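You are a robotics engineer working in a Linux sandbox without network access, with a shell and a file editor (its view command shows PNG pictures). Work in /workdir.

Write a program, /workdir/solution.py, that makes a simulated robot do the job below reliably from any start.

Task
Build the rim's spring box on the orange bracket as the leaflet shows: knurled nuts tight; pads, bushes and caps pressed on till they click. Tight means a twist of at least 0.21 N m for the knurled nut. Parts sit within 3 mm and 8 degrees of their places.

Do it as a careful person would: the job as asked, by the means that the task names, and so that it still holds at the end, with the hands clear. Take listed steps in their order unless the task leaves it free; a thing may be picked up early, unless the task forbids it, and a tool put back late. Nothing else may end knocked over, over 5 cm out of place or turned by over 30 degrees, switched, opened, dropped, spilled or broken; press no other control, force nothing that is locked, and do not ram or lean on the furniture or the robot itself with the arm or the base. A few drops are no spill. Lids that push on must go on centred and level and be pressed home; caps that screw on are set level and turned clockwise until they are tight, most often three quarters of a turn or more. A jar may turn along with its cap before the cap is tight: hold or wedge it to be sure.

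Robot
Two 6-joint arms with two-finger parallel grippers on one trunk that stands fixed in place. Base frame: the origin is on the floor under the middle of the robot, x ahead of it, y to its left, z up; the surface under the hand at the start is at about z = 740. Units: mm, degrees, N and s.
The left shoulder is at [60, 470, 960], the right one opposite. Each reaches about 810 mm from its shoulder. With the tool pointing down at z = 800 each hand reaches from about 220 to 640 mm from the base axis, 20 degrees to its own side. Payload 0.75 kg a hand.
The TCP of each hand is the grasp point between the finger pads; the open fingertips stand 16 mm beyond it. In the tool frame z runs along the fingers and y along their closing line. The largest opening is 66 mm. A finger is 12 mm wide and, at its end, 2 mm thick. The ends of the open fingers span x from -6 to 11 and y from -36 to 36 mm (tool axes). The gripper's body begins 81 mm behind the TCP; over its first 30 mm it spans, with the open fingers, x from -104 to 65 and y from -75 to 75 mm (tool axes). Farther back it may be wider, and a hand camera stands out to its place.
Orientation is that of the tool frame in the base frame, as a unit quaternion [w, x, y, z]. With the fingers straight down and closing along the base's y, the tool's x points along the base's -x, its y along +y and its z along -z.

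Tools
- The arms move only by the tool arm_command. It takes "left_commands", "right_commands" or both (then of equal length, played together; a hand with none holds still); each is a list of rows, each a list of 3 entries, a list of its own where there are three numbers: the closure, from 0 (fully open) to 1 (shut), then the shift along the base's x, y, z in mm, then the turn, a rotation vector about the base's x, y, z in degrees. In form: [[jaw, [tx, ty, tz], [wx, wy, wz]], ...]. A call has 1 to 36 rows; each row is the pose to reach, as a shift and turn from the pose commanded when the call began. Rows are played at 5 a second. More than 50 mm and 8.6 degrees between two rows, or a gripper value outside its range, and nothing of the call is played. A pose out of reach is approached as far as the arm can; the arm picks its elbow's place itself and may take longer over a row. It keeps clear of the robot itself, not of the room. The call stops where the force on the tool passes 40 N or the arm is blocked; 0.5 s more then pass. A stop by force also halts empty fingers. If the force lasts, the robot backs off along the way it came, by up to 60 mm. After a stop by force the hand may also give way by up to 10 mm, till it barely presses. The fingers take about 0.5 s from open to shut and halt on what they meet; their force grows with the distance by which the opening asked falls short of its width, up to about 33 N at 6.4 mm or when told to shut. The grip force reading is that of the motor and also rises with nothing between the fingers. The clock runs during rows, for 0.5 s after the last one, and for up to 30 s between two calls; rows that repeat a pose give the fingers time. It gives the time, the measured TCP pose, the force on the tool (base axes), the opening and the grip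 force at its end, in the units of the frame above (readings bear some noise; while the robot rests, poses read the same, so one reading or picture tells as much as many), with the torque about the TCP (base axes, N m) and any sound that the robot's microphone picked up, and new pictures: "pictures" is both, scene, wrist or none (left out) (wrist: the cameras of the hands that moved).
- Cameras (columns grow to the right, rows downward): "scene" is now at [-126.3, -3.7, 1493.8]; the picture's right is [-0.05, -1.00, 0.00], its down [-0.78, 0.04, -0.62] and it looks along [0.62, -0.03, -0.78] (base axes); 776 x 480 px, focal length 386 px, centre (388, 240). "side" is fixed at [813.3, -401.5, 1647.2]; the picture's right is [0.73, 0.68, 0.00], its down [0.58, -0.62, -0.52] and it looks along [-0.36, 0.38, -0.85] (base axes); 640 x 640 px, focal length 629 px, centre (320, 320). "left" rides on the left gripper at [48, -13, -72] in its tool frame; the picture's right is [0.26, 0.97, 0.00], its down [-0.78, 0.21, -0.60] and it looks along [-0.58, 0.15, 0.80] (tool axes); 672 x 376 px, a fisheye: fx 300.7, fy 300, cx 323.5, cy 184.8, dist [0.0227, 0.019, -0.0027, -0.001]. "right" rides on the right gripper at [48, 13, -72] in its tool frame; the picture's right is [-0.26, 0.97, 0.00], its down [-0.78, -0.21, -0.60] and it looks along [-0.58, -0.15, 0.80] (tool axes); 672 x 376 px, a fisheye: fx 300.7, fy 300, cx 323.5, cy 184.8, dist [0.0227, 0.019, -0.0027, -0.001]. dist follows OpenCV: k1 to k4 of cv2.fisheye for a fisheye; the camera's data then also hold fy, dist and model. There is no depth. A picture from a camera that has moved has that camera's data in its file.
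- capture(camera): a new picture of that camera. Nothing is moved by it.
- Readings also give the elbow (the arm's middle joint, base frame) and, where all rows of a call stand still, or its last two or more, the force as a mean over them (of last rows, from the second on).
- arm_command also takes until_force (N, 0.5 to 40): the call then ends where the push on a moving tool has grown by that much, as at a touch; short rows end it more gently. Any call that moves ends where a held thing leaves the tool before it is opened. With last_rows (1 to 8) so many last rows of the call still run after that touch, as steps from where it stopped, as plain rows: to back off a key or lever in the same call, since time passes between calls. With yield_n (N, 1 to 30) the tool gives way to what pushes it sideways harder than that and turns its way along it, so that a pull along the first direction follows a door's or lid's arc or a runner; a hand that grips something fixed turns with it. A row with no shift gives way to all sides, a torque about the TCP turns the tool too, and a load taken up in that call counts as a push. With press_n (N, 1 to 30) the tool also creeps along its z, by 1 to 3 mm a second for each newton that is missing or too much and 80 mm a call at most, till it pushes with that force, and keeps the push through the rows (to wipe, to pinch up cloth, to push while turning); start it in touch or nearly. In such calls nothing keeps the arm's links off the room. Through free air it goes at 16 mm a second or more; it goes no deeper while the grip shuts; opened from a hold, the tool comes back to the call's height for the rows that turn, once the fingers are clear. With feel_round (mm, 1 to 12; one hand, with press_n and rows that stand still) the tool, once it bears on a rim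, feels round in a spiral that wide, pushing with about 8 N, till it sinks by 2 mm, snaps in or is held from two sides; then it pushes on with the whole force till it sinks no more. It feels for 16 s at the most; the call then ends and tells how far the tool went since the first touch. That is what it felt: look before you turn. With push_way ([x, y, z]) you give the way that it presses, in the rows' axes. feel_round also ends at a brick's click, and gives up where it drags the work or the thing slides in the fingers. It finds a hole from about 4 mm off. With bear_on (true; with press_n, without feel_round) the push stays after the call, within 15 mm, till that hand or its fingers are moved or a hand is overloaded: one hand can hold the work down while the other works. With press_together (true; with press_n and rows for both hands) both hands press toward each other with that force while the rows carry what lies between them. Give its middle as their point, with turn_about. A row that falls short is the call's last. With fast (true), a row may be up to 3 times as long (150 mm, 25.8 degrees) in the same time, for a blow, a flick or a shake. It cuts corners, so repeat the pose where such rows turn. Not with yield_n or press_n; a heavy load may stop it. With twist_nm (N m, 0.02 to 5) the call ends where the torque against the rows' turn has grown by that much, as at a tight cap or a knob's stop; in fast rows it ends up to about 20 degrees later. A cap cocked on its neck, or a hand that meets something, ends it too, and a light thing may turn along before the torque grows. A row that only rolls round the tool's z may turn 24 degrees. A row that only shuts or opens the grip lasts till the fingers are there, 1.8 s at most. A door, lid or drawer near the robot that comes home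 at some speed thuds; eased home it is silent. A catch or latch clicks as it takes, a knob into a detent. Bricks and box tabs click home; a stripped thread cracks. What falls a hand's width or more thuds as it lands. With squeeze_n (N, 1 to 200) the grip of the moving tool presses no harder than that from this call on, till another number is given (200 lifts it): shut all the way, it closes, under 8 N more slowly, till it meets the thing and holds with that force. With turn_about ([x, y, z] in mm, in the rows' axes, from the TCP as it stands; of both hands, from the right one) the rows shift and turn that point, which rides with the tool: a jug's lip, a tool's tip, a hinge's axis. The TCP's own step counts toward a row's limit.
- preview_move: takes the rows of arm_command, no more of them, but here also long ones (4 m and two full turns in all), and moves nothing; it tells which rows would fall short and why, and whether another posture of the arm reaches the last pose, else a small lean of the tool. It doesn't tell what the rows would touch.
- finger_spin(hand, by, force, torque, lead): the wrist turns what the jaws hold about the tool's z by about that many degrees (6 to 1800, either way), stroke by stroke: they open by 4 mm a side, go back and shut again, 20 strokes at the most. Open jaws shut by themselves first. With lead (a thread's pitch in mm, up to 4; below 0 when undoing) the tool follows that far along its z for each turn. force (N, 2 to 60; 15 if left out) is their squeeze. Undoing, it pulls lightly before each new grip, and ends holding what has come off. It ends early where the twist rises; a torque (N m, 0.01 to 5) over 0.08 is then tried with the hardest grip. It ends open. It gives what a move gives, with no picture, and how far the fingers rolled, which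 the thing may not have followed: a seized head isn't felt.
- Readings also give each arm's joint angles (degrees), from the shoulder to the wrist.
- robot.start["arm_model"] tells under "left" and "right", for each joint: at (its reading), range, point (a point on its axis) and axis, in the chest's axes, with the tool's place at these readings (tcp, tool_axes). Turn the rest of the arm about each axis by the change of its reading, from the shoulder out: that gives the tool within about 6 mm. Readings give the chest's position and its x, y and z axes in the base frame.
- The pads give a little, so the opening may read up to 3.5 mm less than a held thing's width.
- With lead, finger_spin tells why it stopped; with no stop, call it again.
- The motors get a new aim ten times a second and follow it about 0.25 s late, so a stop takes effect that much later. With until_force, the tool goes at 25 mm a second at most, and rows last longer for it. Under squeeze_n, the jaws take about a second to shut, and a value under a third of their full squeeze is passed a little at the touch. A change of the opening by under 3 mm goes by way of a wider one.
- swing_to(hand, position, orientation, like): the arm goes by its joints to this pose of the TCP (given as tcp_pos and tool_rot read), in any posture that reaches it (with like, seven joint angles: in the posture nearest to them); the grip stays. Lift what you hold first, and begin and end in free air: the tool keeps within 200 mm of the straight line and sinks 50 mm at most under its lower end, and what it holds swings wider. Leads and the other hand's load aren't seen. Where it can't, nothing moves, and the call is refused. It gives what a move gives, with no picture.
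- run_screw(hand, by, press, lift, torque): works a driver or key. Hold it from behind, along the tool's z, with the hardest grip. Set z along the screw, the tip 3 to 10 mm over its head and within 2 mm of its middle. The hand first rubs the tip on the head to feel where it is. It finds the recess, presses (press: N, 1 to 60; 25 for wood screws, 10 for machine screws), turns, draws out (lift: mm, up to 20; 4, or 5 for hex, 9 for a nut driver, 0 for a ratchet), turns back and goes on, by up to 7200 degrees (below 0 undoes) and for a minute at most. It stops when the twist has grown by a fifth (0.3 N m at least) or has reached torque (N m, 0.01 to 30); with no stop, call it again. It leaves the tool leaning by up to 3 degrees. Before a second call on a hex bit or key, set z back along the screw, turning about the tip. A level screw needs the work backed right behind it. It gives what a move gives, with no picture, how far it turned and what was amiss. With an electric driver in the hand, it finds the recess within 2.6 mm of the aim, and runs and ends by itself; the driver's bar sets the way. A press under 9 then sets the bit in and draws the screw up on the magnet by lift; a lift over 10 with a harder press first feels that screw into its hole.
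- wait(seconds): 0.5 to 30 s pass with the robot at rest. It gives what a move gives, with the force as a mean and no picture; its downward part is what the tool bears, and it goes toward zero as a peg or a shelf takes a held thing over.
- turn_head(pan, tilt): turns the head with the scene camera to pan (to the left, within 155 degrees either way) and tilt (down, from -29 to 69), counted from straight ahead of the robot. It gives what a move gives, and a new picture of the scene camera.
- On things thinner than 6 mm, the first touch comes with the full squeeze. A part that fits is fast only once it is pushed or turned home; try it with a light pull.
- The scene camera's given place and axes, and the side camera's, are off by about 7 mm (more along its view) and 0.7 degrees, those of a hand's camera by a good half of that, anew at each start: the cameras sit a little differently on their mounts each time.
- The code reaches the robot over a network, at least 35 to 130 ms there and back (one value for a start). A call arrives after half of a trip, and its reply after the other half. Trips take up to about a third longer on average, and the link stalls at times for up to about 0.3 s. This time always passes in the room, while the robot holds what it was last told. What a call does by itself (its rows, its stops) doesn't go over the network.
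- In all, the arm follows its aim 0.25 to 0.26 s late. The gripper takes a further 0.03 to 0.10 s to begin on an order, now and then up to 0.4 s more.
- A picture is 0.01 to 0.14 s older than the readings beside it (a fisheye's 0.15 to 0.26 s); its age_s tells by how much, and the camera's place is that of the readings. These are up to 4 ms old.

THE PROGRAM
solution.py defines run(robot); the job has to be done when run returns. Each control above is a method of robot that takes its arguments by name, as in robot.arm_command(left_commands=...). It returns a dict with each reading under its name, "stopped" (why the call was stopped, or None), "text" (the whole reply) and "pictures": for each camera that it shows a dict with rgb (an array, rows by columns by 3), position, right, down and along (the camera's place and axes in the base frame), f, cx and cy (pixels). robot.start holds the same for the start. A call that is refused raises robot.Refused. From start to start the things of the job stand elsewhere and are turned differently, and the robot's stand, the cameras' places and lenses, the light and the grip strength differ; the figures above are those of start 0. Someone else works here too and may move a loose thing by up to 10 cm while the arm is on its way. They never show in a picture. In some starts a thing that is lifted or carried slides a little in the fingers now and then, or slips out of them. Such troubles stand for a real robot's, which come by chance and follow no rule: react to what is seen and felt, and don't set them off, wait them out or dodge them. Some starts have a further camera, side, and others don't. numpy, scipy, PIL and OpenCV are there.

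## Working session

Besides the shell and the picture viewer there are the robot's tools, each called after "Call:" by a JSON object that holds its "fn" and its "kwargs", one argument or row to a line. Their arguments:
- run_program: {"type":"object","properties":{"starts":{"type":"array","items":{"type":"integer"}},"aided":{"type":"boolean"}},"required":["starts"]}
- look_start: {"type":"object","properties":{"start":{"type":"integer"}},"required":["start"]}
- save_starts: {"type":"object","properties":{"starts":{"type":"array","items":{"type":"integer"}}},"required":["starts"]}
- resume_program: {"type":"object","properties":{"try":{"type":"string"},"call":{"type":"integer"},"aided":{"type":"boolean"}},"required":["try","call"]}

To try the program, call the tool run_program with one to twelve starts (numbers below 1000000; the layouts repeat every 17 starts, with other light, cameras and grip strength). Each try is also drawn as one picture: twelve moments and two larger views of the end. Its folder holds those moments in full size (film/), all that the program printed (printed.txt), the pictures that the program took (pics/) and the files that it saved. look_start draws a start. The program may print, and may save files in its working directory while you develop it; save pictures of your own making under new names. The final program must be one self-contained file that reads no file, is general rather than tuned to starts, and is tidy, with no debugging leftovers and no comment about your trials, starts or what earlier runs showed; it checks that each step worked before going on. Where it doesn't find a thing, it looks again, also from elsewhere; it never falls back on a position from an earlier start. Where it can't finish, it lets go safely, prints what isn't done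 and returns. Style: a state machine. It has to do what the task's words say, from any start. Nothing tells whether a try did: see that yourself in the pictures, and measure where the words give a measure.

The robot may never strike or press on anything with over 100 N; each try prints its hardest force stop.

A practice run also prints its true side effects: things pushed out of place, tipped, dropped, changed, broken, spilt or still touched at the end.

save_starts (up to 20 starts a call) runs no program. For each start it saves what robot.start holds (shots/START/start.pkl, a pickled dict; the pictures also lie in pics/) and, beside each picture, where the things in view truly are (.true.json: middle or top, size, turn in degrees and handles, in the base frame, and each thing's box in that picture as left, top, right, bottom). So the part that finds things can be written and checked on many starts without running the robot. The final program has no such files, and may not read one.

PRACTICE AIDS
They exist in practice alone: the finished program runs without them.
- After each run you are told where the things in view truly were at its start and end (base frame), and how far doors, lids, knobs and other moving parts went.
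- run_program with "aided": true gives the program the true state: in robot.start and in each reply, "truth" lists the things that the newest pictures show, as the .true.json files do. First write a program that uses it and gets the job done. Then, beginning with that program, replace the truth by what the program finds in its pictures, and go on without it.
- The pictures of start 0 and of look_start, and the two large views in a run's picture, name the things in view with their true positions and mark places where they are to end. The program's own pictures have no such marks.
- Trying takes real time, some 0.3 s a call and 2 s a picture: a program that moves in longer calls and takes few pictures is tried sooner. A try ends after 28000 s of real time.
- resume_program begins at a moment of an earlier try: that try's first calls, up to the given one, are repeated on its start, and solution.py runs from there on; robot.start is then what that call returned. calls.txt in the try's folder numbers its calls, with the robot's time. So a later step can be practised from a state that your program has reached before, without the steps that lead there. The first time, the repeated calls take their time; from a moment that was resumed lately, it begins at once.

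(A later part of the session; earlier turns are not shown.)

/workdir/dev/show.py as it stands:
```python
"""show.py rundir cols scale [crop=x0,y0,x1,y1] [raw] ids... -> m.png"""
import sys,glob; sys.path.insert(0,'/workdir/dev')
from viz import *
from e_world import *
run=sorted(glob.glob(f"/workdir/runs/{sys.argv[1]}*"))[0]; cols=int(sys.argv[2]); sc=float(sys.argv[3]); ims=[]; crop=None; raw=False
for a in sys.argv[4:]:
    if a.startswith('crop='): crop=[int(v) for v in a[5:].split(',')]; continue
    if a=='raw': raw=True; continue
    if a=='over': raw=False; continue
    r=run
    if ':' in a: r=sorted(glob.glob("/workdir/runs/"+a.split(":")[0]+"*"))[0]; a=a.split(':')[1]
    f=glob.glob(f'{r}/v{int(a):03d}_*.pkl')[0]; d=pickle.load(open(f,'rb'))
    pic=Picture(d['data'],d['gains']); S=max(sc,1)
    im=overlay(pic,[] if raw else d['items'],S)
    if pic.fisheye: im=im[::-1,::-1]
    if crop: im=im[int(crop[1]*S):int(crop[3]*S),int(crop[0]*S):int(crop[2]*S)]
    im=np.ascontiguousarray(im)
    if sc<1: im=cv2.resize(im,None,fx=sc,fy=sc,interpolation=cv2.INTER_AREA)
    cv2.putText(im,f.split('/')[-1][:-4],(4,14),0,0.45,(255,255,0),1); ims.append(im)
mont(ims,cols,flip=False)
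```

```bash
cd /workdir; N=12 W=80 ./S 044
```

```text
044_start0 steps=6 #156 the pad is not where it was|#366 the pin does not go home|#378 the bracket is not where it was|#386 the bracket is not where it was|#394 the bracket is not where it was|#402 the bracket is not where it was|#410 the bracket is not where it was|#418 the bracket is not where it was|#426 the bracket is not where it was|#434 the bracket is not where it was|#442 the bracket is not where it was|
044_start1 steps=3 #51 the bracket is not where it was|#90 the left arm does not reach|#100 the bracket is not where it was|#147 the bracket is not where it was|#171 the bracket is not where it was|#184 the left arm does not reach|#201 the bracket is not where it was|#251 the bracket is not where it was|#273 the bracket is not where it was|#286 the left arm does not reach|#361 the bracket is not where it was|#378 the bracket is not where it was|
044_start2 steps=15 #739 the right hand has come down on something|#778 the nut is not on its stud|#801 the right arm was stopped in row 8 (right hand): the force on the tool pass|#825 the right arm was stopped in row 9 (right hand): the force on the tool pass|#845 the nut is not where it was|#864 the nut is not where it was|
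044_start3 steps=6 #30 the left arm was stopped in row 1 (left hand): the held thing left the tool|#59 the bracket is not where it was|#147 the pad is not where it was|#410 the pin cap does not click|#447 the pin cap does not click|#474 the right hand has come down on something|#516 the pin cap is not where it was|#536 the left hand has come down on something|#712 the pin does not go home|#724 the bracket is not where it was|#732 the bracket is not where it was|
044_start4 steps=10 #34 the left arm was stopped in row 6 (left hand): the held thing left the tool|#74 the bracket is not where it was|#511 the spring is not on its seat|#532 the right arm does not reach|#591 the spring is not where it was|#627 the spring is not where it was|#684 the spring is nowhere to be seen|
044_start5 steps=6 #272 the bracket is not where it was|#300 the pin is not on its seat|#401 the pin does not go home|#413 the bracket is not where it was|#421 the bracket is not where it was|#429 the bracket is not where it was|#437 the bracket is not where it was|#445 the bracket is not where it was|#453 the bracket is not where it was|#461 the bracket is not where it was|#469 the bracket is not where it was|#477 the bracket is not where it was|
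044_start6 steps=6 #39 the bracket is not where it was|#371 the pin does not go home|#383 the bracket is not where it was|#391 the bracket is not where it was|#399 the bracket is not where it was|#407 the bracket is not where it was|#415 the bracket is not where it was|#423 the bracket is not where it was|#431 the bracket is not where it was|#439 the bracket is not where it was|#447 the bracket is not where it was|
044_start7 steps=14 #549 the right hand has come down on something|#667 the washer was missed|#687 the washer was missed|#706 the washer was missed|#722 the washer is not where it was|#736 the washer is not where it was|#750 the washer is not where it was|#764 the washer is not where it was|#778 the washer is not where it was|#792 the washer is not where it was|#808 the washer is not where it was|
044_start8 steps=6 #361 the pin cap does not click|#397 the pin cap does not click|#456 the right hand has come down on something|#555 the left arm was stopped in row 19 (left hand): the force on the tool passe|#731 the pin cap does not click|#767 the pin cap does not click|#797 the right hand has come down on something|#823 the right hand has come down on something|
044_start9 steps=6 #105 the pad is not where it was|#380 the pin cap does not click|#415 the pin cap does not click|#447 the right hand has come down on something|#568 the pin cap does not click|#604 the pin cap does not click|#695 the pin cap does not click|#730 the pin cap does not click|#893 the pin cap does not click|
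044_start10 steps=6 #365 the pin does not go home|#377 the bracket is not where it was|#385 the bracket is not where it was|#393 the bracket is not where it was|#401 the bracket is not where it was|#409 the bracket is not where it was|#417 the bracket is not where it was|#425 the bracket is not where it was|#433 the bracket is not where it was|#441 the bracket is not where it was|
044_start11 steps=6 #329 the pin does not go home|#341 the bracket is not where it was|#349 the bracket is not where it was|#357 the bracket is not where it was|#365 the bracket is not where it was|#373 the bracket is not where it was|#381 the bracket is not where it was|#389 the bracket is not where it was|#397 the bracket is not where it was|#405 the bracket is not where it was|
```

```bash
cd /workdir; W=170 ./L 044_start2 '#72[5-9]' 'play|  part' | head -120
```

```text
726 sight bracket [-0.2 0.1 0.2 0.3 -0.1 0.1] share 0.6 320 v320_bracket
727 roll -160 q [61.6 53.5 45.2 -0.2 83.1 -9.1] [0.11, -0.1, -0.02] [-1.5, -3.0, -1.9] 43.9
728 roll -140 q [61.6 53.6 44.7 -0.2 83.3 -148.8] [-0.08, 0.01, 0.02] [1.3, 4.6, 0.4] 43.9
728 settle [-0.3 1.4 3.2] 1.5 3.2 tilt 0.6
729 settle [1.1 1.2 1.3] 1.6 1.3 tilt 0.3
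730 settle [-0.9 1.4 5.4] 1.7 5.4 tilt 0.5
731 settle [1.1 1.4 -0.6] 1.8 -0.6 tilt 0.6
732 settle [-0.3 1.1 -1.2] 1.1 -1.2 tilt 0.3
733 nut gap 26.1 [22.6 27.7 86.7]
734 SAID stopped in row 9 (right hand): the torque grew by the amount asked; the commanded pose is now the measured one
734 roll 160 q [61.6 53. 46.7 -0.7 81.4 -77.4] [-0.16, 0.01, -0.17] [0.7, 2.0, 0.5] 26.1
737 roll 70 q [62. 49.4 40.3 -2. 89.4 -11.2] [0.13, -0.1, -0.01] [-6.1, -11.4, -2.7] 44.0
738 sight bracket [0.6 -1.6 -0.5 -0.2 -0.3 -0.1] share 0.77 325 v321_bracket
738 settle [1.3 -0.8 68.] 1.5 68.0 tilt 2.5
739 settle [20.1 -10.3 20.1] 22.6 20.1 tilt 1.3
739 TROUBLE the right hand has come down on something
739 ==== RECOVER nut
739 CKPT trouble739 call 739
744 ==== SEARCH nut
746 sight bracket [-1. -0.5 0.4 -0. 0.1 0.2] share 0.79 410 v323_bracket
746 part [-0. -0.5 -11.8 0.2 -0.1 -0.] share 1.0 cover 1.0 71 v324_part
746 INSPECT nut [-0. -0.5 -1. 0.2 -0.1 -0.] 1.0 1.0 TRUE [329.0,32.0,829.0]
746 ==== SECURE nut
749 roll -152 q [60.2 25.5 83.5 1.7 69.5 -91.3] [-0.18, 0.05, 0.0] [4.2, 7.5, -0.2] 43.8
750 roll 160 q [60.6 26. 80.9 0.6 73.4 69.] [-0.15, 0.02, 0.0] [-0.7, -3.3, 0.1] 43.8
751 roll 20 q [60.6 26. 80.8 1. 73.4 88.8] [0.06, -0.08, 0.0] [-3.6, -5.2, -1.0] 43.8
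751 true up [-0.7 3.9] [1.37, -0.32] [-0.5 -0.8 1.8 0.7 -2.2 0.8]
752 roll 0 q [60.4 26.1 80.8 1. 73.4 88.8] [0.09, -0.11, 0.01] [-3.3, -6.6, -1.1] 43.8
753 roll -160 q [60.4 26.2 80.6 1. 73.6 -71.3] [-0.03, 0.09, 0.03] [-1.5, -2.0, -0.4] 43.8
754 roll -20 q [60.4 26.1 80.7 0.9 73.4 -90.9] [0.05, -0.09, -0.02] [-1.5, -3.1, -0.2] 43.8
754 true up [-0.1 0.] [-0.0, 0.04] [-0.4 -0.8 1.8 0.6 -2.1 0.9]
755 roll 152 q [60.4 26.2 80.6 0.8 73.4 60.2] [-0.1, 0.09, -0.01] [1.5, 1.9, 0.8] 43.8
757 sight bracket [0.6 0.2 -0.5 0. -0.2 -0.2] share 0.81 371 v325_bracket
758 roll -152 q [61.5 53.8 40.7 -0.7 88.5 -151.] [0.06, -0.1, -0.02] [-3.4, -7.3, -0.3] 43.8
758 settle [1.1 -1.4 22.5] 1.8 22.5 tilt 1.8
759 settle [0.6 0.2 0.9] 0.7 0.9 tilt 0.4
760 nut gap 26.8 [22.5 28.4 89.]
764 SAID stopped in row 3 (right hand): the torque grew by the amount asked; the commanded pose is now the measured one
764 roll 160 q [61.7 52.4 47.4 -0.9 81.3 -135.8] [-0.25, 0.01, -0.19] [1.3, 3.2, 0.6] 26.5
768 roll 125 q [62.2 48.9 43.7 -1.9 86.5 -11.3] [0.11, -0.13, 0.04] [-6.5, -11.5, -2.3] 44.3
769 sight bracket [-0.4 -0.4 -0.6 0.1 0.1 0.] share 0.89 379 v326_bracket
769 settle [-1.2 0. 56.1] 1.2 56.1 tilt 2.5
770 settle [-1.7 0.2 -0.4] 1.7 -0.4 tilt 2.3
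771 settle [0.5 -1. 8.7] 1.1 8.7 tilt 3.0
772 settle [1.7 3.3 -2.9] 3.7 -2.9 tilt 0.4
773 settle [0.4 1.7 2.3] 1.8 2.3 tilt 0.9
774 settle [1.8 3.9 8.3] 4.3 8.3 tilt 0.4
775 settle [1.1 0.8 4.9] 1.3 4.9 tilt 0.5
776 settle [2.2 1. 3.2] 2.4 3.2 tilt 0.7
777 settle [0.1 -0. 2.7] 0.1 2.7 tilt 0.2
778 nut gap 9.4 [21.6 29.1 96.6]
778 TROUBLE the nut is not on its stud
778 ==== RECOVER nut
778 CKPT trouble778 call 778
783 ==== SEARCH nut
786 survey bracket [307.2 -6.9] -1.5 0.75 0.82
786 survey right tray [461.2 -250.5] 1.4 0.78 0.9
786 survey left tray [468.3 270.6] 4.6 0.87 0.9
786 survey rack [698.2 -208.7] 11.3 0.76 0.85
786 HUNT nut [335.9 26. 88.5] [(0.59, [252.0, -87.0, 4.0]), (0.33, [395.0, 15.0, 0.0]), (0.34, [370.0, -275.0, 0.0]), (0.34, [620.0, -515.0, 0.0])] v329_head
788 sight bracket [0.7 0.1 1.1 0.1 -0.4 0.5] share 0.86 569 v330_bracket
788 LOOK FOR nut [252.1 -87.5 4.] 125 [(np.float64(0.99), 'bracket', [248.0, -84.0, 18.0], [-1.0, -0.1, 0.0]), (np.float64(0.73), 'table', [405.0, -133.0, 14.0], [-0.3, 0
790 sight bracket [-0.1 -0. -0.6 -0.2 0.9 -0.2] share 0.75 385 v332_bracket
790 LOOK FOR nut [248. -83.8 17.8] 63.0 [(np.float64(0.95), 'bracket', [248.0, -79.0, 18.0], [-1.0, 0.3, -0.0])] TRUE [329.0,31.0,829.0] v333_hunt
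792 sight bracket [-0.6 0.2 0.5 0. -0.3 0.1] share 0.82 363 v334_bracket
792 LOOK FOR nut [248. -78.9 18.] 63.0 [(np.float64(0.86), 'bracket', [249.0, -76.0, 18.0], [-1.0, -0.3, 0.0])] TRUE [329.0,31.0,829.0] v335_hunt
792 ==== NEXT nut
792 CKPT 15 call 792
792 ==== FETCH nut
792 hold nut tool [74.8 -17.6 -132.8] 1457.0
792 ==== REGRASP nut
795 regrasp right hold 90 tip 0 [455. -81. 13.8] [0. 1. 0.] total 260.3089574660986 rest 104.77457967567094
798 sight bracket [1.6 0.7 0.7 0.3 -0.5 0.] share 0.82 212 v336_bracket
798 part [10.1 -2.5 0. 0. -0. 6.] share 0.53 cover 0.88 44 v337_part
800 sight bracket [0.1 0.3 0.2 -0. 0. -0.] share 0.83 204 v338_bracket
800 part [1.8 1.9 -0. -0. 0.1 -5.3] share 0.55 cover 0.91 48 v339_part
801 SAID stopped in row 8 (right hand): the force on the tool passed its limit at 51 N (the readings are from after the stop); the commanded pose is now the measured one
801 TROUBLE the right arm was stopped in row 8 (right hand): the force on the tool passed its limit at 51 N (the readings are from after the stop); the commanded pose is 
801 ==== RECOVER nut
801 CKPT trouble801 call 801
806 ==== SEARCH nut
810 survey bracket [307.5 -6.2] -1.5 0.74 0.85
810 survey right tray [460.7 -250.4] 1.2 0.78 0.87
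810 survey left tray [468.1 270.7] 4.6 0.87 0.94
810 survey rack [698.5 -208.7] 11.2 0.76 0.78
810 HUNT nut [261.1 -77.2 18.] [(0.61, [247.0, -87.0, 4.0]), (0.38, [395.0, 30.0, 0.0]), (0.33, [370.0, -270.0, 0.0]), (0.33, [655.0, -500.0, 0.0])] v342_head
812 sight bracket [0. -0.9 -1.3 -0.1 0.1 -0.1] share 0.82 536 v343_bracket
812 LOOK FOR nut [247.3 -86.7 4.] 125 [(np.float64(1.02), 'bracket', [257.0, -83.0, 17.0], [-1.0, 0.1, -0.0]), (np.float64(0.74), 'table', [448.0, -128.0, 6.0], [-0.0, 0.
814 sight bracket [0. 0.3 -1.1 -0.4 0.8 -0.] share 0.79 360 v345_bracket
814 LOOK FOR nut [256.7 -83.1 17.3] 63.0 [(np.float64(0.91), 'bracket', [248.0, -77.0, 18.0], [-1.0, 0.3, -0.0])] TRUE [329.0,32.0,829.0] v346_hunt
816 sight bracket [0.3 0.6 1.2 0.2 -0.3 0.1] share 0.81 363 v347_bracket
816 LOOK FOR nut [248.4 -76.8 17.8] 63.0 [(np.float64(0.89), 'bracket', [249.0, -76.0, 18.0], [-1.0, -0.3, 0.0])] TRUE [329.0,32.0,829.0] v348_hunt
816 ==== NEXT nut
816 CKPT 15 call 816
816 ==== FETCH nut
816 hold nut tool [74.9 -17.8 -132.9] 1456.0
816 ==== REGRASP nut
819 regrasp right hold 90 tip 0 [455. -81. 13.8] [0. 1. 0.] total 262.41575560745855 rest 104.95422808224302
822 sight bracket [-0.3 0.6 -0.1 0.2 -0.4 0.1] share 0.85 231 v349_bracket
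822 part [10.5 -4.2 -0. -0. 0. -16.9] share 0.49 cover 0.93 45 v350_part
824 sight bracket [0.5 -0.3 0.9 -0. -0. -0.1] share 0.72 266 v351_bracket
824 part [3.8 -1. 0.1 -0. 0.1 -0.8] share 0.66 cover 0.88 64 v352_part
825 SAID stopped in row 9 (right hand): the force on the tool passed its limit at 44 N (the readings are from after the stop); the commanded pose is now the measured one
825 TROUBLE the right arm was stopped in row 9 (right hand): the force on the tool passed its limit at 44 N (the readings are from after the stop); the commanded pose is 
825 ==== RECOVER nut
825 CKPT trouble825 call 825
830 ==== SEARCH nut
834 survey bracket [309.3 -3.9] -2.1 0.74 0.85
834 survey right tray [460.7 -250.5] 1.2 0.78 0.87
834 survey left tray [468.1 270.6] 4.7 0.87 0.94
834 survey rack [698.5 -208.8] 11.3 0.76 0.79
834 HUNT nut [263.1 -81.2 18.1] [(0.63, [253.0, -84.0, 4.0]), (0.34, [395.0, 35.0, 0.0]), (0.32, [500.0, -130.0, 0.0]), (0.32, [650.0, -495.0, 0.0])] v355_head
836 sight bracket [-0. -0.5 -0.9 -0.3 -0.2 0.2] share 0.83 557 v356_bracket
836 LOOK FOR nut [253.4 -84. 4.] 125 [(np.float64(0.89), 'bracket', [258.0, -80.0, 17.0], [-1.0, 0.0, -0.0]), (np.float64(0.85), 'table', [498.0, -132.0, 14.0], [-0.1, 1.
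838 sight bracket [-0.3 0.4 -0.7 0. 0.8 -0.1] share 0.76 354 v358_bracket
838 LOOK FOR nut [258.3 -80. 17.2] 63.0 [(np.float64(0.76), 'bracket', [248.0, -75.0, 19.0], [-1.0, 0.1, 0.0])] TRUE [331.0,34.0,829.0] v359_hunt
840 sight bracket [1.1 0.2 0.4 -0. 0.3 0.] share 0.76 397 v360_bracket
840 LOOK FOR nut [248.4 -75. 18.5] 63.0 [(np.float64(0.92), 'bracket', [249.0, -74.0, 18.0], [-0.9, 0.3, -0.0])] TRUE [331.0,34.0,829.0] v361_hunt
840 ==== NEXT nut
840 CKPT 15 call 840
```

```bash
cd /workdir; grep -h -B3 -A5 'NEST felt' runs/044*start[27]/log.txt | grep -v '  part\|in hand' | sed 's/  */ /g' | cut -c1-200 | head -40; echo; sed -n '/#733\]/,/#740\]/p' runs/044*start2/log.txt | sed 's/  */ /g' | cut -c1-200; sed -n '/#768\]/,/#779\]/p' runs/044*start2/log.txt | sed 's/  */ /g' | cut -c1-200
```

```text
[ 875.8 #488] NEST felt [-1.3 1.4 1.9] [-3.1, -4.2, -1.3]
[ 877.7 #489] play 3 cmd [59.3 48.7 62.2 -2.1 71.4 1.7] q [59.1 48.8 62.8 -2. 71.8 1.5] sag [ 0.5 -0.1 -0.7 -1. -0.6 0.4] 545 [-6.2, -10.4, -0.4]
[ 879.9 #490] play 3 cmd [59.3 48.7 62.2 -2.1 71.4 1.7] q [59.1 48.8 62.8 -2. 72. 1.5] sag [ 0.5 -0.1 -0.7 -1. -0.6 0.4] 545 [-1.4, -2.4, -0.8]
[ 879.9 #490] ==== SECURE spring
[ 879.9 #490] ==== CHECK spring
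[ 882.1 #491] play 8 cmd [59.3 44.5 59.6 -2.8 76.8 1.7] q [59.2 46.2 59.5 -2.5 76.6 1.4] sag [ 0.5 -0.1 -0.7 -1. -0.6 0.4] 553 [1.0, 0.5, -4.2]
--
[ 872.0 #498] NEST felt [ 4.4 1.6 -2.3] [-1.2, -1.5, 1.6]
[ 873.7 #499] play 3 cmd [59.9 46. 67. -0.7 53.8 -1.4] q [59.7 46.5 67.2 -0.7 54.4 -1.7] sag [ 0.4 -0.4 -0.6 -1.3 -0.2 1. ] 535 [0.1, -1.0, -1.9]
[ 875.0 #500] play 3 cmd [59.9 46. 67. -0.7 53.8 -1.4] q [59.9 46.5 67.2 -1.1 54.2 -1.3] sag [ 0.4 -0.4 -0.6 -1.3 -0.2 1. ] 535 [-1.4, -1.8, 0.4]
[ 875.0 #500] ==== SECURE spring
[ 875.0 #500] ==== CHECK spring
[ 877.2 #501] play 8 cmd [59.9 41.8 64.2 -2.1 59.4 -0.5] q [59.9 43.6 64. -2.1 59.6 -0.4] sag [ 0.4 -0.4 -0.6 -1.3 -0.2 1. ] 543 [1.7, 1.6, -3.4]
--
[ 946.9 #539] NEST felt [-3.3 0.8 -1.3] [-2.0, -2.9, 1.6]
[ 948.5 #540] play 3 cmd [56.5 41.3 76.1 -0.3 57. 0.9] q [56.6 41.9 75.7 -0.5 57.4 1. ] sag [-0.1 -0.7 0.5 0.2 -0.6 -0.2] 512 [3.0, 4.7, 1.9]
[ 949.7 #541] play 3 cmd [56.5 41.3 76.1 -0.3 57. 0.9] q [56.6 41.9 76. -0.4 56.9 1. ] sag [-0.1 -0.7 0.5 0.2 -0.6 -0.2] 512 [3.4, 5.6, -1.4]
[ 949.7 #541] ==== SECURE spring
[ 949.7 #541] ==== CHECK spring
[ 951.9 #542] play 8 cmd [56.5 36.6 74.2 0.1 61.9 0.7] q [56.5 38.2 73.9 0.1 62.1 0.5] sag [-0.1 -0.7 0.5 0.2 -0.6 -0.2] 517 [0.1, 0.8, -4.0]

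[1385.5 #733] play 5 cmd [ 59.5 50.4 48. -0.5 81.3 -149.5] q [ 61.6 53. 46.6 -0.7 81.6 -148.6] sag [-2.3 -2.6 1.5 0.2 -0.5 -1. ] 577 [5.6, 8.6, 0.7]
[1385.5 #733] nut gap 26.1 [22.6 27.7 86.7]
[1388.2 #734] SAID stopped in row 9 (right hand): the torque grew by the amount asked; the commanded pose is now the measured one
[1388.2 #734] roll 160 q [ 61.6 53. 46.7 -0.7 81.4 -77.4] [-0.16, 0.01, -0.17] [0.7, 2.0, 0.5] 26.1
[1389.5 #735] play 3 cmd [ 61.6 53. 46.7 -0.7 81.4 -77.4] q [ 61.5 53. 46.7 -0.8 81.5 -78.6] sag [-2.3 -2.6 1.5 0.2 -0.5 -1. ] 577 [-1.8, -3.8, 0.3]
[1391.5 #736] play 7 cmd [ 61.6 48. 43.7 -0.7 86.6 -79.8] q [ 61.6 49.3 44.2 -0.7 86.2 -81. ] sag [-2.3 -2.6 1.5 0.2 -0.5 -1. ] 581 [0.6, 0.5, -4.2]
[1393.1 #737] roll 70 q [ 62. 49.4 40.3 -2. 89.4 -11.2] [0.13, -0.1, -0.01] [-6.1, -11.4, -2.7] 44.0
[1393.1 #738] sight bracket [ 0.6 -1.6 -0.5 -0.2 -0.3 -0.1] share 0.77 325 v321_bracket
[1393.1 #738] settle [ 1.3 -0.8 68. ] 1.5 68.0 tilt 2.5
[1398.0 #739] play 17 cmd [ 59.4 55. 44.2 -0.8 83.2 -10.1] q [ 59.9 53.8 41. -2.1 86.4 -12.2] sag [-2.3 -0.3 -0. 0.2 0.2 1.2] 585 [-7.2, -15.7, 20.1]
[1398.0 #739] settle [ 20.1 -10.3 20.1] 22.6 20.1 tilt 1.3
[1398.0 #739] TROUBLE the right hand has come down on something
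[1398.0 #739] ==== RECOVER nut
[1398.0 #739] CKPT trouble739 call 739
[1399.1 #740] play 3 cmd [ 22.7 -10.1 112.7 -1. 75.2 22.7] q [ 22.7 -9.5 111.3 0.2 77.1 22.4] sag [ 0. -0.6 1.5 -1.2 -2.1 0.4] 389 [-1.6, 0.3, -0.2]
[1451.2 #768] roll 125 q [ 62.2 48.9 43.7 -1.9 86.5 -11.3] [0.11, -0.13, 0.04] [-6.5, -11.5, -2.3] 44.3
[1451.2 #769] sight bracket [-0.4 -0.4 -0.6 0.1 0.1 0. ] share 0.89 379 v326_bracket
[1451.2 #769] settle [-1.2 0. 56.1] 1.2 56.1 tilt 2.5
[1455.5 #770] play 15 cmd [ 61.7 54.7 44.5 -0.8 82.4 -10.5] q [ 62.3 56.6 39.8 -2.1 87. -11.4] sag [ 0.1 -0.3 0.4 -0. -0.1 1.4] 587 [-1.5, -2.3, 1.9]
[1455.5 #770] settle [-1.7 0.2 -0.4] 1.7 -0.4 tilt 2.3
[1456.8 #771] play 3 cmd [62. 54.5 42.2 -1.6 84.9 -9.9] q [ 62.3 56.9 37.6 -2.7 89.4 -11.5] sag [-0.3 -2.1 2.5 0.7 -2.2 1.1] 590 [-6.4, -11.1, -1.4]
[1456.8 #771] settle [ 0.5 -1. 8.7] 1.1 8.7 tilt 3.0
[1458.8 #772] play 7 cmd [ 61.3 52.9 47.6 0. 79. -10.4] q [ 61.9 55.6 42.2 -1.4 83.6 -11.4] sag [-0.3 -2.1 2.5 0.8 -3.4 1.3] 584 [3.5, 6.0, 0.9]
[1458.8 #772] settle [ 1.7 3.3 -2.9] 3.7 -2.9 tilt 0.4
[1460.0 #773] play 3 cmd [ 61.5 52.4 46.4 -0.1 80.8 -10.4] q [ 61.9 55.7 40.9 -1.2 85.6 -11.5] sag [-0.4 -3.1 4.1 1.1 -4.1 1. ] 585 [2.8, 5.6, -0.7]
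[1460.0 #773] settle [0.4 1.7 2.3] 1.8 2.3 tilt 0.9
[1461.2 #774] play 3 cmd [ 61.4 52.6 45.1 -0.2 81.7 -10.5] q [ 61.9 55.6 40.1 -1.3 86. -11.6] sag [-0.4 -3.1 4.1 1. -4.6 1. ] 587 [0.2, 2.1, -0.4]
[1461.2 #774] settle [1.8 3.9 8.3] 4.3 8.3 tilt 0.4
[1463.4 #775] play 8 cmd [ 61.2 51.8 49.3 0.2 77.9 -10.7] q [ 61.7 53.7 44.3 -1. 83. -11.6] sag [-0.4 -3.1 4.1 1. -4.6 1. ] 581 [-0.4, -0.7, 1.6]
[1463.4 #775] settle [1.1 0.8 4.9] 1.3 4.9 tilt 0.5
[1465.6 #776] play 8 cmd [ 61.4 52.1 49.5 -0.3 77.7 -10.8] q [ 61.7 53.7 44.7 -1.2 82.4 -11.9] sag [-0.4 -2.9 4.3 0.9 -4.7 0.9] 580 [1.8, 1.9, 3.1]
[1465.6 #776] settle [2.2 1. 3.2] 2.4 3.2 tilt 0.7
[1466.8 #777] play 3 cmd [ 61.3 51. 49. 0.5 78.7 -10.7] q [ 61.7 53.7 44.7 -1. 82.8 -11.7] sag [-0.3 -2.7 4.3 1.1 -4.5 1. ] 580 [-2.5, -5.1, -2.0]
[1466.8 #777] settle [ 0.1 -0. 2.7] 0.1 2.7 tilt 0.2
[1468.6 #778] play 5 cmd [ 61.3 51. 49. 0.5 78.7 -10.7] q [ 61.7 53.9 43.3 -0.7 84.2 -11.8] sag [-0.3 -2.7 4.3 1.2 -4.5 0.9] 582 [-3.9, -7.0, -1.9]
[1468.6 #778] nut gap 9.4 [21.6 29.1 96.6]
[1468.6 #778] TROUBLE the nut is not on its stud
[1468.6 #778] ==== RECOVER nut
[1468.6 #778] CKPT trouble778 call 778
[1469.8 #779] play 3 cmd [ 22.7 -10. 112.7 -1. 75. 22.9] q [ 22.7 -9.4 111.2 0.2 77.1 22.4] sag [ 0. -0.6 1.5 -1.2 -2.1 0.4] 389 [-0.7, -0.6, -0.1]
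```

```bash
cd /workdir; python3 dev/show.py 044_start2 2 1 over 333 335 337 339; ls runs | tail -15
```

```text
043_start7
043_start8
043_start9
044_start0
044_start1
044_start10
044_start11
044_start2
044_start3
044_start4
044_start5
044_start6
044_start7
044_start8
044_start9
```

View /workdir/m.png

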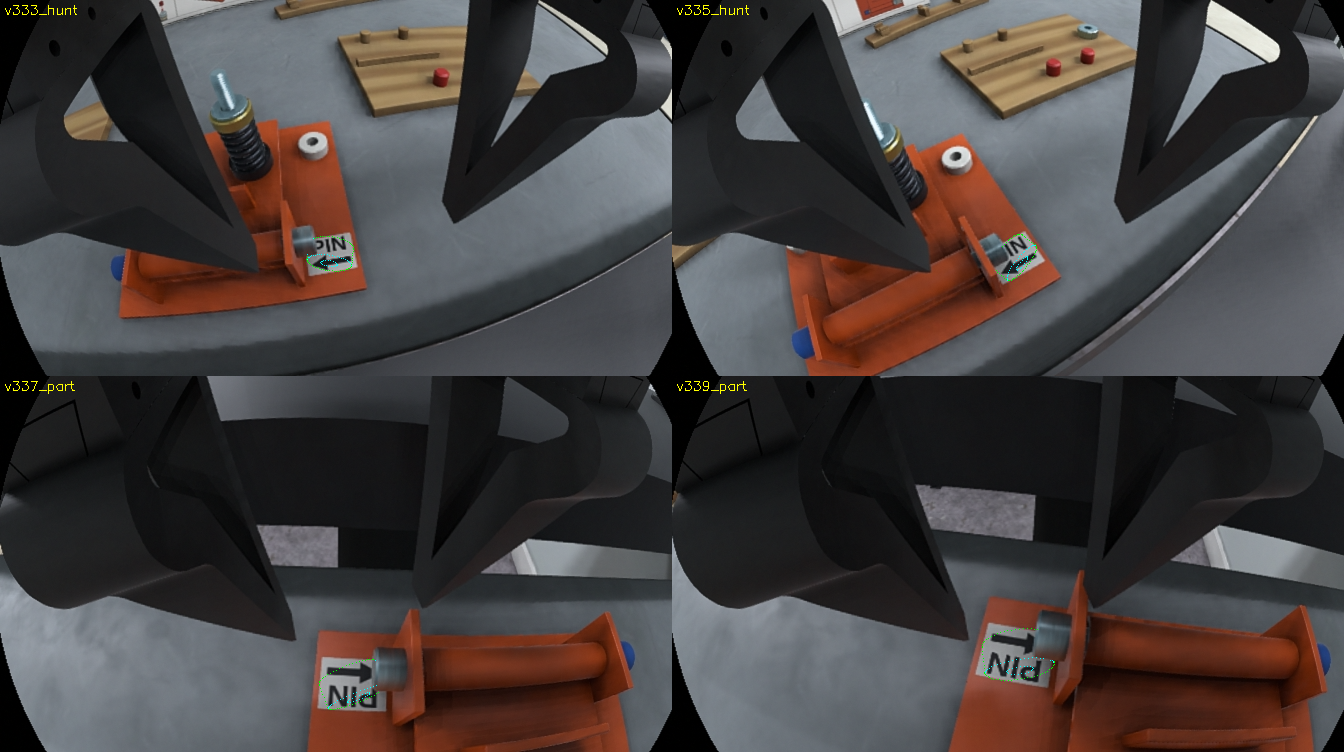

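```bash
cd /workdir; W=160 ./L 044_start4 '#49[5-9]' 'play|  part' | head -48; echo ------; W=160 ./L 044_start7 '#54[2-9]' '  part' | head -24
```

```text
495 feed 43.5 [-0.1 0.1 42.4] [0.2 -0.3 -0.5] [0.3, 0.8, 1.9]
496 feed 27.0 [-2.1 -0.4 26.6] [-0.1 0.1 -0.] [0.6, -2.0, 0.7]
497 feed 10.5 [-2.2 0.1 9.7] [0. -0.1 0.] [0.3, 1.8, 0.9]
499 sight bracket [0. 0.1 -0. 0. 0.3 0.3] share 0.81 253 v232_bracket
499 part [0.7 0.1 -0.6 0.1 0.8 0.] share 0.43 cover 0.83 44 v233_part
499 part [0.6 0.1 -0.5 0.1 0.8 0.] share 0.44 cover 0.84 45 v234_part
499 in hand spring [0.6 0.1 -0.5 0.1 0.8 0.] 0.43
499 NEST dip [-4.6 0.4 6.4] [2.1, 3.0, 8.9]
500 SAID the right tool went since the first touch: [-2.4, -2.5, -2.6]
501 sight bracket [-1. -1.6 0.1 -0. 0. -0.6] share 0.84 262 v235_bracket
501 part [-0.9 0. -1.4 0. 1.1 0.] share 0.57 cover 0.86 55 v236_part
501 part [-0.9 0. -1.4 0. 1.1 0.] share 0.58 cover 0.86 56 v237_part
501 in hand spring [-1.1 0. -1.3 0. 1.1 0.] 0.57
501 NEST felt [-4.9 1. 5.2] [0.9, -2.4, 5.9]
503 feed 10.5 [-2.8 3.1 5.2] [0.4 0.7 -0.3] [3.7, 5.2, -1.6]
505 sight bracket [-0.1 -0.4 -0.5 -0.1 0. -0.] share 0.81 258 v238_bracket
505 part [-1.3 -0. -0.5 -0. -0. 0.] share 0.52 cover 0.85 49 v239_part
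505 part [-1.3 -0. -0.5 -0. -0. 0.] share 0.53 cover 0.85 51 v240_part
505 in hand spring [-1.3 -0. -0.5 -0. -0. 0.] 0.52
505 NEST dip [-1. 3.4 4.] [4.1, 3.0, 15.3]
506 SAID the right tool went since the first touch: [1.6, 1.4, -1.4]
507 sight bracket [-0.2 -0.7 0.2 0.1 -0. -0.3] share 0.74 245 v241_bracket
507 part [-1.6 -0.1 -0.5 -0. 0. 0.] share 0.65 cover 0.78 61 v242_part
507 part [1.6 0. 0.2 -0. -0.2 -0.] share 0.42 cover 0.85 40 v243_part
507 in hand spring [-1.6 -0.1 -0.5 -0. 0. 0.] 0.65
507 NEST felt [1.9 2.9 2.7] [-5.3, -16.5, 8.9]
509 ==== SECURE spring
509 ==== CHECK spring
511 sight bracket [0.1 -0.1 0.2 -0. -0.2 0.] share 0.75 351 v244_bracket
511 part [-1.3 1.2 1.9 -1.6 -1.6 -0.] share 0.24 cover 0.94 27 v245_part
511 INSPECT spring [-1.3 1.2 1.9 -1.6 -1.6 -0.] 0.24 0.94 TRUE [339.0,29.0,791.0] [335.0,-23.0,808.0]
511 TROUBLE the spring is not on its seat
511 ==== RECOVER spring
511 CKPT trouble511 call 511
516 ==== SEARCH spring
518 sight bracket [-0.1 0.3 -0.3 0.2 0.1 0.] share 0.82 497 v247_bracket
518 part [0.3 -0.5 -43.2 0.6 0.4 0.] share 0.35 cover 0.94 29 v248_part
518 INSPECT spring [0.3 -0.5 -4.9 0.6 0.4 0.] 0.35 0.94 TRUE [339.0,30.0,791.0] [337.0,-25.0,796.0]T9
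521 survey bracket [311. -4.5] -2.4 0.76 0.81
521 survey right tray [501.7 -255.8] 25.2 0.7 0.91
521 survey left tray [458.5 282.1] 20.9 0.85 0.98
521 survey rack [671.7 -256.3] -12.0 0.74 0.99
521 HUNT spring [334.8 -28.7 49.3] [(0.78, [635.0, -495.0, 0.0]), (0.68, [585.0, 485.0, 0.0]), (0.47, [660.0, -500.0, 0.0]), (0.47, [615.0, 495.0, 0.0])] v250_h
523 LOOK FOR spring [635. -495. 0.] 125 [(np.float64(0.75), 'table', [715.0, -240.0, 13.0], [-0.2, -1.0, 0.0])] TRUE [339.0,30.0,791.0] [337.0,-25.0,796.0]T9 v2
525 sight rack [-0.4 4. -4.3 -0.8 -0. -0.6] share 0.78 194 v252_rack
525 LOOK FOR spring [714.9 -239.8 13.] 70.375 [] TRUE [339.0,30.0,791.0] [337.0,-25.0,796.0]T9 v253_hunt
527 sight bracket [0.3 -0.2 0.2 -0.2 0.1 -0.] share 0.78 493 v254_bracket
527 LOOK FOR spring [334.8 -28.7 49.3] 125 [(np.float64(0.59), 'bracket', [336.0, -36.0, 45.0], [-0.0, 0.0, 1.0]), (np.float64(0.3), 'table', [478.0, -153.0, 13
------
542 play 8 cmd [56.5 36.6 74.2 0.1 61.9 0.7] q [56.5 38.2 73.9 0.1 62.1 0.5] sag [-0.1 -0.7 0.5 0.2 -0.6 -0.2] 517 [0.1, 0.8, -4.0]
543 sight bracket [0.2 -0.2 0. -0.1 -0.1 0.] share 0.78 359 v254_bracket
543 part [-0.5 0.3 -0.2 -0.3 -0.4 -0.] share 0.86 cover 0.95 73 v255_part
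543 INSPECT spring [-0.5 0.3 -0.2 -0.3 -0.4 -0.] 0.86 0.95 TRUE [355.0,13.0,791.0] [353.0,-42.0,791.0]
543 ==== NEXT keeper
543 CKPT 11 call 543
543 ==== FETCH keeper
543 hold keeper tool [1.3 -4.9 30.] 5.0
544 play 19 cmd [22.5 49.8 60.3 0.2 62.3 -9.1] q [22.6 49.3 60.3 0.3 62.2 -9.] sag [-0.1 -0.7 0.8 -0.2 -0.5 0.2] 551 [1.5, 0.4, 1.5]
545 sight right tray [-0.7 -1.5 0.8 -0.4 0.7 0.1] share 0.87 268 v256_right_tray
545 part [-0.7 0. -0. 0. -0. -0.] share 0.62 cover 0.37 48 v257_part
546 play 6 cmd [22.7 52.4 56.9 -0.3 63.2 -9.3] q [22.8 51.4 58.5 -0. 62.3 -9.] sag [-0.1 -0.4 -0.5 -0.3 0.4 0.1] 555 [-7.5, -2.5, 1.3]
547 sight right tray [0.3 -0.1 -0. -0.1 0. 0.1] share 0.88 262 v258_right_tray
547 part [-0.1 0. 0. 0. -0. -0.] share 0.68 cover 0.37 53 v259_part
548 play 8 cmd [22.4 55.7 55.6 0.2 60.9 -9.6] q [22.8 54.5 56. 0.2 61.2 -9.6] sag [-0.2 0.1 -1.1 -0.1 0.7 -0.2] 560 [-6.1, -2.9, 9.3]
548 settle [4.1 2.7 7.6] 4.9 7.6 tilt 0.8
549 play 8 cmd [22.4 55.8 57.5 -0.2 60.4 -9.2] q [22.5 53.7 58.1 -0.1 60.4 -9.4] sag [-0.3 0.2 -0.2 -0.1 0.2 -0.] 556 [-5.6, -4.0, 15.2]
549 settle [0. -3.4 5.7] 3.4 5.7 tilt 0.3
549 TROUBLE the right hand has come down on something
549 ==== RECOVER keeper
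549 CKPT trouble549 call 549
550 play 3 cmd [22.3 -8.1 108.6 -0.4 78.2 22.] q [22.1 -8.7 109. 0.3 78.4 21.7] sag [0.3 0.6 -0.4 -0.7 -0.2 0.3] 398 [-2.4, 0.7, -0.1]
552 play 3 cmd [22.4 54.6 57.1 -0.1 60.5 -9.3] q [22.5 53.8 57.8 -0. 60.4 -9.6] sag [-0.1 0.9 -0.8 0. 0.2 0.1] 557 [-0.8, -0.4, 7.8]
553 play 3 cmd [22.4 54.6 57.1 -0.1 60.5 -9.3] q [22. 53.8 57.7 0. 60.2 -9.7] sag [-0.1 0.9 -0.8 0. 0.2 0.1] 557 [-2.3, -2.0, 4.3]
```

```bash
cd /workdir; W=150 ./L 044_start7 '#65[7-9]' 'play' | head -50; echo -----;  W=150 ./L 044_start5 '#26[7-9]' 'play|settle' | head -70
```

```text
658 sight right tray [-0.2 0.1 0.1 -0. -0. 0.] share 0.82 264 v321_right_tray
658 part [-0. -0.1 -0. -0. 0. 0.] share 1.0 cover 1.0 78 v322_part
659 settle [-4.1 -3.6 -5.6] 5.5 -5.6 tilt 1.1
660 settle [0. 0.3 2.2] 0.3 2.2 tilt 0.6
661 settle [1.5 0. 1.4] 1.5 1.4 tilt 0.4
662 settle [-1.3 -0.9 1.3] 1.5 1.3 tilt 0.9
663 settle [1.2 2.1 3.] 2.4 3.0 tilt 0.4
664 settle [-0.5 -0.9 -1.9] 1.0 -1.9 tilt 0.4
665 settle [-2.1 1.2 -1.1] 2.4 -1.1 tilt 0.5
666 settle [0.9 0.5 0.4] 1.0 0.4 tilt 0.2
667 gap 0.0 19.3
667 TROUBLE the washer was missed
667 ==== RECOVER washer
667 CKPT trouble667 call 667
672 ==== SEARCH washer
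675 survey bracket [316.9 -10.9] -0.2 0.75 0.8
675 survey right tray [510.3 -224.6] -7.0 0.79 0.92
675 survey left tray [464.2 295.9] -2.7 0.9 0.97
675 survey rack [652.7 -264.4] 0.9 0.81 0.98
675 HUNT washer [524. -198.9 20.9] [(0.61, [264.0, -93.0, 4.0]), (0.39, [425.0, -235.0, 0.0]), (0.37, [620.0, -150.0, 0.0]), (0.35, [715.0, 0.0, 0.0])
677 sight bracket [-2.2 0.7 -1. 0.5 0.3 -0.1] share 0.86 552 v326_bracket
677 LOOK FOR washer [263.6 -92.7 4.] 125 [(np.float64(0.6), 'bracket', [267.0, -90.0, 5.0], [-0.0, -0.0, 1.0]), (np.float64(0.54), 'table', [618.0, -2
679 sight bracket [-0.3 0.5 0. 0.1 0.1 0.] share 0.85 582 v328_bracket
679 LOOK FOR washer [267.2 -89.8 5.] 60.5 [(np.float64(0.82), 'bracket', [266.0, -77.0, 5.0], [-0.0, 0.0, 1.0]), (np.float64(0.54), 'bracket', [267.0,
679 ==== NEXT washer
679 CKPT 14 call 679
679 ==== FETCH washer
679 hold washer tool [11.8 -11.8 89.4] 33.0
681 sight bracket [1.8 -2.5 0.9 -0.5 0.6 -0.4] share 0.84 451 v330_bracket
681 part [-0.2 -3.7 0. 0. 0. -0.] share 0.53 cover 0.88 41 v331_part
683 sight bracket [-0.1 -0.3 -0.2 -0.1 0.1 0.] share 0.85 416 v332_bracket
683 part [-0. -0.1 -0. 0. -0. 0.] share 0.47 cover 0.89 37 v333_part
684 settle [1.6 -0.2 0.8] 1.6 0.8 tilt 0.1
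685 settle [0.6 0.2 1.2] 0.6 1.2 tilt 0.3
687 gap 0.0 25.4
687 TROUBLE the washer was missed
687 ==== RECOVER washer
687 CKPT trouble687 call 687
692 ==== SEARCH washer
695 survey bracket [316.4 -10.5] -0.7 0.75 0.8
695 survey right tray [510.3 -224.6] -7.0 0.79 0.93
695 survey left tray [464.2 296.] -2.7 0.9 0.98
695 survey rack [652.7 -264.5] 0.9 0.8 0.99
695 HUNT washer [265.2 -80.4 5.1] [(0.53, [267.0, -92.0, 4.0]), (0.39, [425.0, -230.0, 0.0]), (0.38, [620.0, -150.0, 0.0]), (0.63, [630.0, -515.0, 0.0
697 sight bracket [1.5 0.6 -0.5 0.4 -0.5 0.1] share 0.85 538 v337_bracket
697 LOOK FOR washer [267.3 -91.9 4.] 125 [(np.float64(0.69), 'bracket', [266.0, -89.0, 5.0], [-0.0, 0.0, 1.0]), (np.float64(0.55), 'table', [617.0, -2
699 sight bracket [-0.1 1.4 0.1 0.2 -0.1 0.2] share 0.87 583 v339_bracket
699 LOOK FOR washer [266.2 -88.9 5.1] 60.5 [(np.float64(0.76), 'bracket', [264.0, -76.0, 5.0], [-0.0, 0.0, 1.0]), (np.float64(0.74), 'bracket', [266.0
699 ==== NEXT washer
699 CKPT 14 call 699
-----
268 sight bracket [-16.2 9.2 1.2 1.6 2.3 1.4] share 0.91 657 v127_bracket
272 sight failed bracket 0.8113207547169812 43 v128_lost_bracket
272 TROUBLE the bracket is not where it was
272 ==== RECOVER pin
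272 CKPT trouble272 call 272
277 ==== SEARCH pin
279 sight bracket [18.1 -10.4 1.3 -1.3 -2.1 -1.4] share 0.95 473 v130_bracket
279 part [-1.1 0.5 1. 0. 0. -0.] share 0.69 cover 0.86 98 v131_part
279 INSPECT pin [-1.1 0.5 -42.5 0. 0. -0.] 0.69 0.86 TRUE [262.0,-74.0,771.0]T88
279 ==== SECURE pin
281 sight bracket [-14.6 7.4 -0. 1. 2.2 1.3] share 0.86 548 v132_bracket
287 sight bracket [-0.3 1.2 0.7 0.1 0.1 0.2] share 0.9 140 v133_bracket
287 push pin [-44.4 -100.1 31.3] [0.3, -5.3, 4.4] TRUE [261.0,-73.0,771.0]T88
289 sight bracket [0.7 -0.8 0. 0.2 0.1 0.] share 0.92 169 v134_bracket
289 push pin [-42.9 -84.1 29.6] [-0.2, -7.0, 3.8] TRUE [261.0,-71.0,771.0]T89
291 sight bracket [1. -0.3 -0.1 -0.1 -0.1 0.1] share 0.92 189 v135_bracket
291 push pin [-41.3 -68.8 28.3] [0.9, -6.8, 4.2] TRUE [262.0,-63.0,771.0]T89
293 sight bracket [0.2 -0.5 -0.3 -0.1 0. -0.1] share 0.94 202 v136_bracket
293 push pin [-42.7 -67.3 32.2] [6.2, 2.4, -4.1] TRUE [262.0,-62.0,772.0]T90
295 sight bracket [-0. 0.3 -0.3 -0.1 -0.1 -0.1] share 0.94 205 v137_bracket
295 push pin [-43.6 -65.3 33.5] [5.3, 1.8, -2.3] TRUE [262.0,-60.0,771.0]T90
298 ==== CHECK pin
300 sight bracket [2.5 -2.3 -1.6 -0.3 -0.1 -0.4] share 0.87 468 v138_bracket
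300 part [0.1 0.1 -8.7 -0. 0. 0.] share 0.23 cover 0.27 17 v139_part
300 INSPECT pin [0.1 0.1 -8.7 -0. 0. 0.] 0.23 0.27 TRUE [262.0,-59.0,771.0]T89
300 TROUBLE the pin is not on its seat
300 ==== RECOVER pin
300 CKPT trouble300 call 300
305 ==== SEARCH pin
307 sight bracket [12. -6.5 4.6 -0.7 -2.1 -1.3] share 0.94 492 v141_bracket
307 part [-1.9 0.7 0.7 -0. 0. -0.] share 0.66 cover 0.87 97 v142_part
307 INSPECT pin [-1.9 0.7 -42.8 -0. 0. -0.] 0.66 0.87 TRUE [262.0,-59.0,771.0]T89
307 ==== SECURE pin
309 sight bracket [-15.7 7.9 -0.4 1.3 2.1 1.6] share 0.87 558 v143_bracket
314 sight bracket [0.3 2.1 0.9 -0. 0.1 0.2] share 0.99 140 v144_bracket
314 push pin [-50.2 -104.3 30.] [-2.4, -3.4, 1.7] TRUE [262.0,-48.0,771.0]T90
316 sight bracket [1.1 -1.1 0.1 0.1 0.1 0.] share 1.0 176 v145_bracket
316 push pin [-52. -85.7 30.1] [-3.2, -3.7, 1.3] TRUE [263.0,-30.0,771.0]T90
318 sight bracket [0.8 -0.9 -0.1 -0.1 0. 0.1] share 0.98 215 v146_bracket
318 push pin [-52.3 -66.5 30.8] [-2.1, -4.1, 1.5] TRUE [263.0,-11.0,771.0]T90
320 sight bracket [0.2 0.1 -0.4 -0.1 0.1 -0.1] share 0.99 214 v147_bracket
320 push pin [-52.1 -66.5 30.] [-2.1, -6.7, 1.5] TRUE [263.0,-11.0,771.0]T90
322 sight bracket [0. -0. 0.3 -0.1 -0.1 -0.] share 0.99 215 v148_bracket
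322 push pin [-51.3 -66.5 30.1] [-1.1, -7.3, 2.2] TRUE [263.0,-11.0,771.0]T90
325 ==== CHECK pin
327 sight bracket [2.4 -2.1 -1.6 -0.4 -0.4 -0.3] share 0.93 480 v149_bracket
327 part [0. 0.1 -1.7 -0.1 -0. 0.] share 0.71 cover 0.53 54 v150_part
327 INSPECT pin [0. 0.1 -1.7 -0.1 -0. 0.] 0.71 0.53 TRUE [263.0,-11.0,771.0]T90
327 ==== NEXT pin cap
327 CKPT 6 call 327
327 ==== SURVEY pin cap
330 survey bracket [316. -9.] -0.2 0.85 0.88
330 survey right tray [517.1 -249.1] -20.4 0.69 0.95
330 survey left tray [474.8 269.2] -15.4 0.81 0.86
330 survey rack [703. -225.6] 3.6 0.77 0.96
330 ==== NEXT pin cap
330 CKPT 6 call 330
330 ==== FETCH pin cap
332 sight rack [0.9 -1.7 -6. -0.2 0.1 0.5] share 0.91 264 v152_rack
334 sight rack [3.8 -2.7 5.4 0.4 -0.4 -0.6] share 0.81 222 v153_rack
334 part [-0.1 -0.3 0. 0.3 0. -0.6] share 0.91 cover 0.95 48 v154_part
336 sight rack [-0.7 0.3 0.1 -0.1 0.1 0.1] share 0.71 175 v155_rack
336 part [-0.7 -0. -0. 0.3 -0. -0.5] share 0.93 cover 0.93 50 v156_part
343 gap 16.2 29.6
343 off [1.3 -0.1 0.1]
344 sight rack [-0.4 1.3 -0.7 -0.1 0.3 -0.] share 0.78 142 v157_rack
344 off [2.1 1.2 0.7]
344 part [0.5 -0.1 -0.1 0. 0. -0.] share 0.35 cover 0.46 25 v158_part
344 part [-1.1 -0. -0.1 0. -0. -0.] share 0.44 cover 0.53 31 v159_part
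344 in hand pin cap [-1.1 -0. -0.1 0. -0. -0.] 0.44
```

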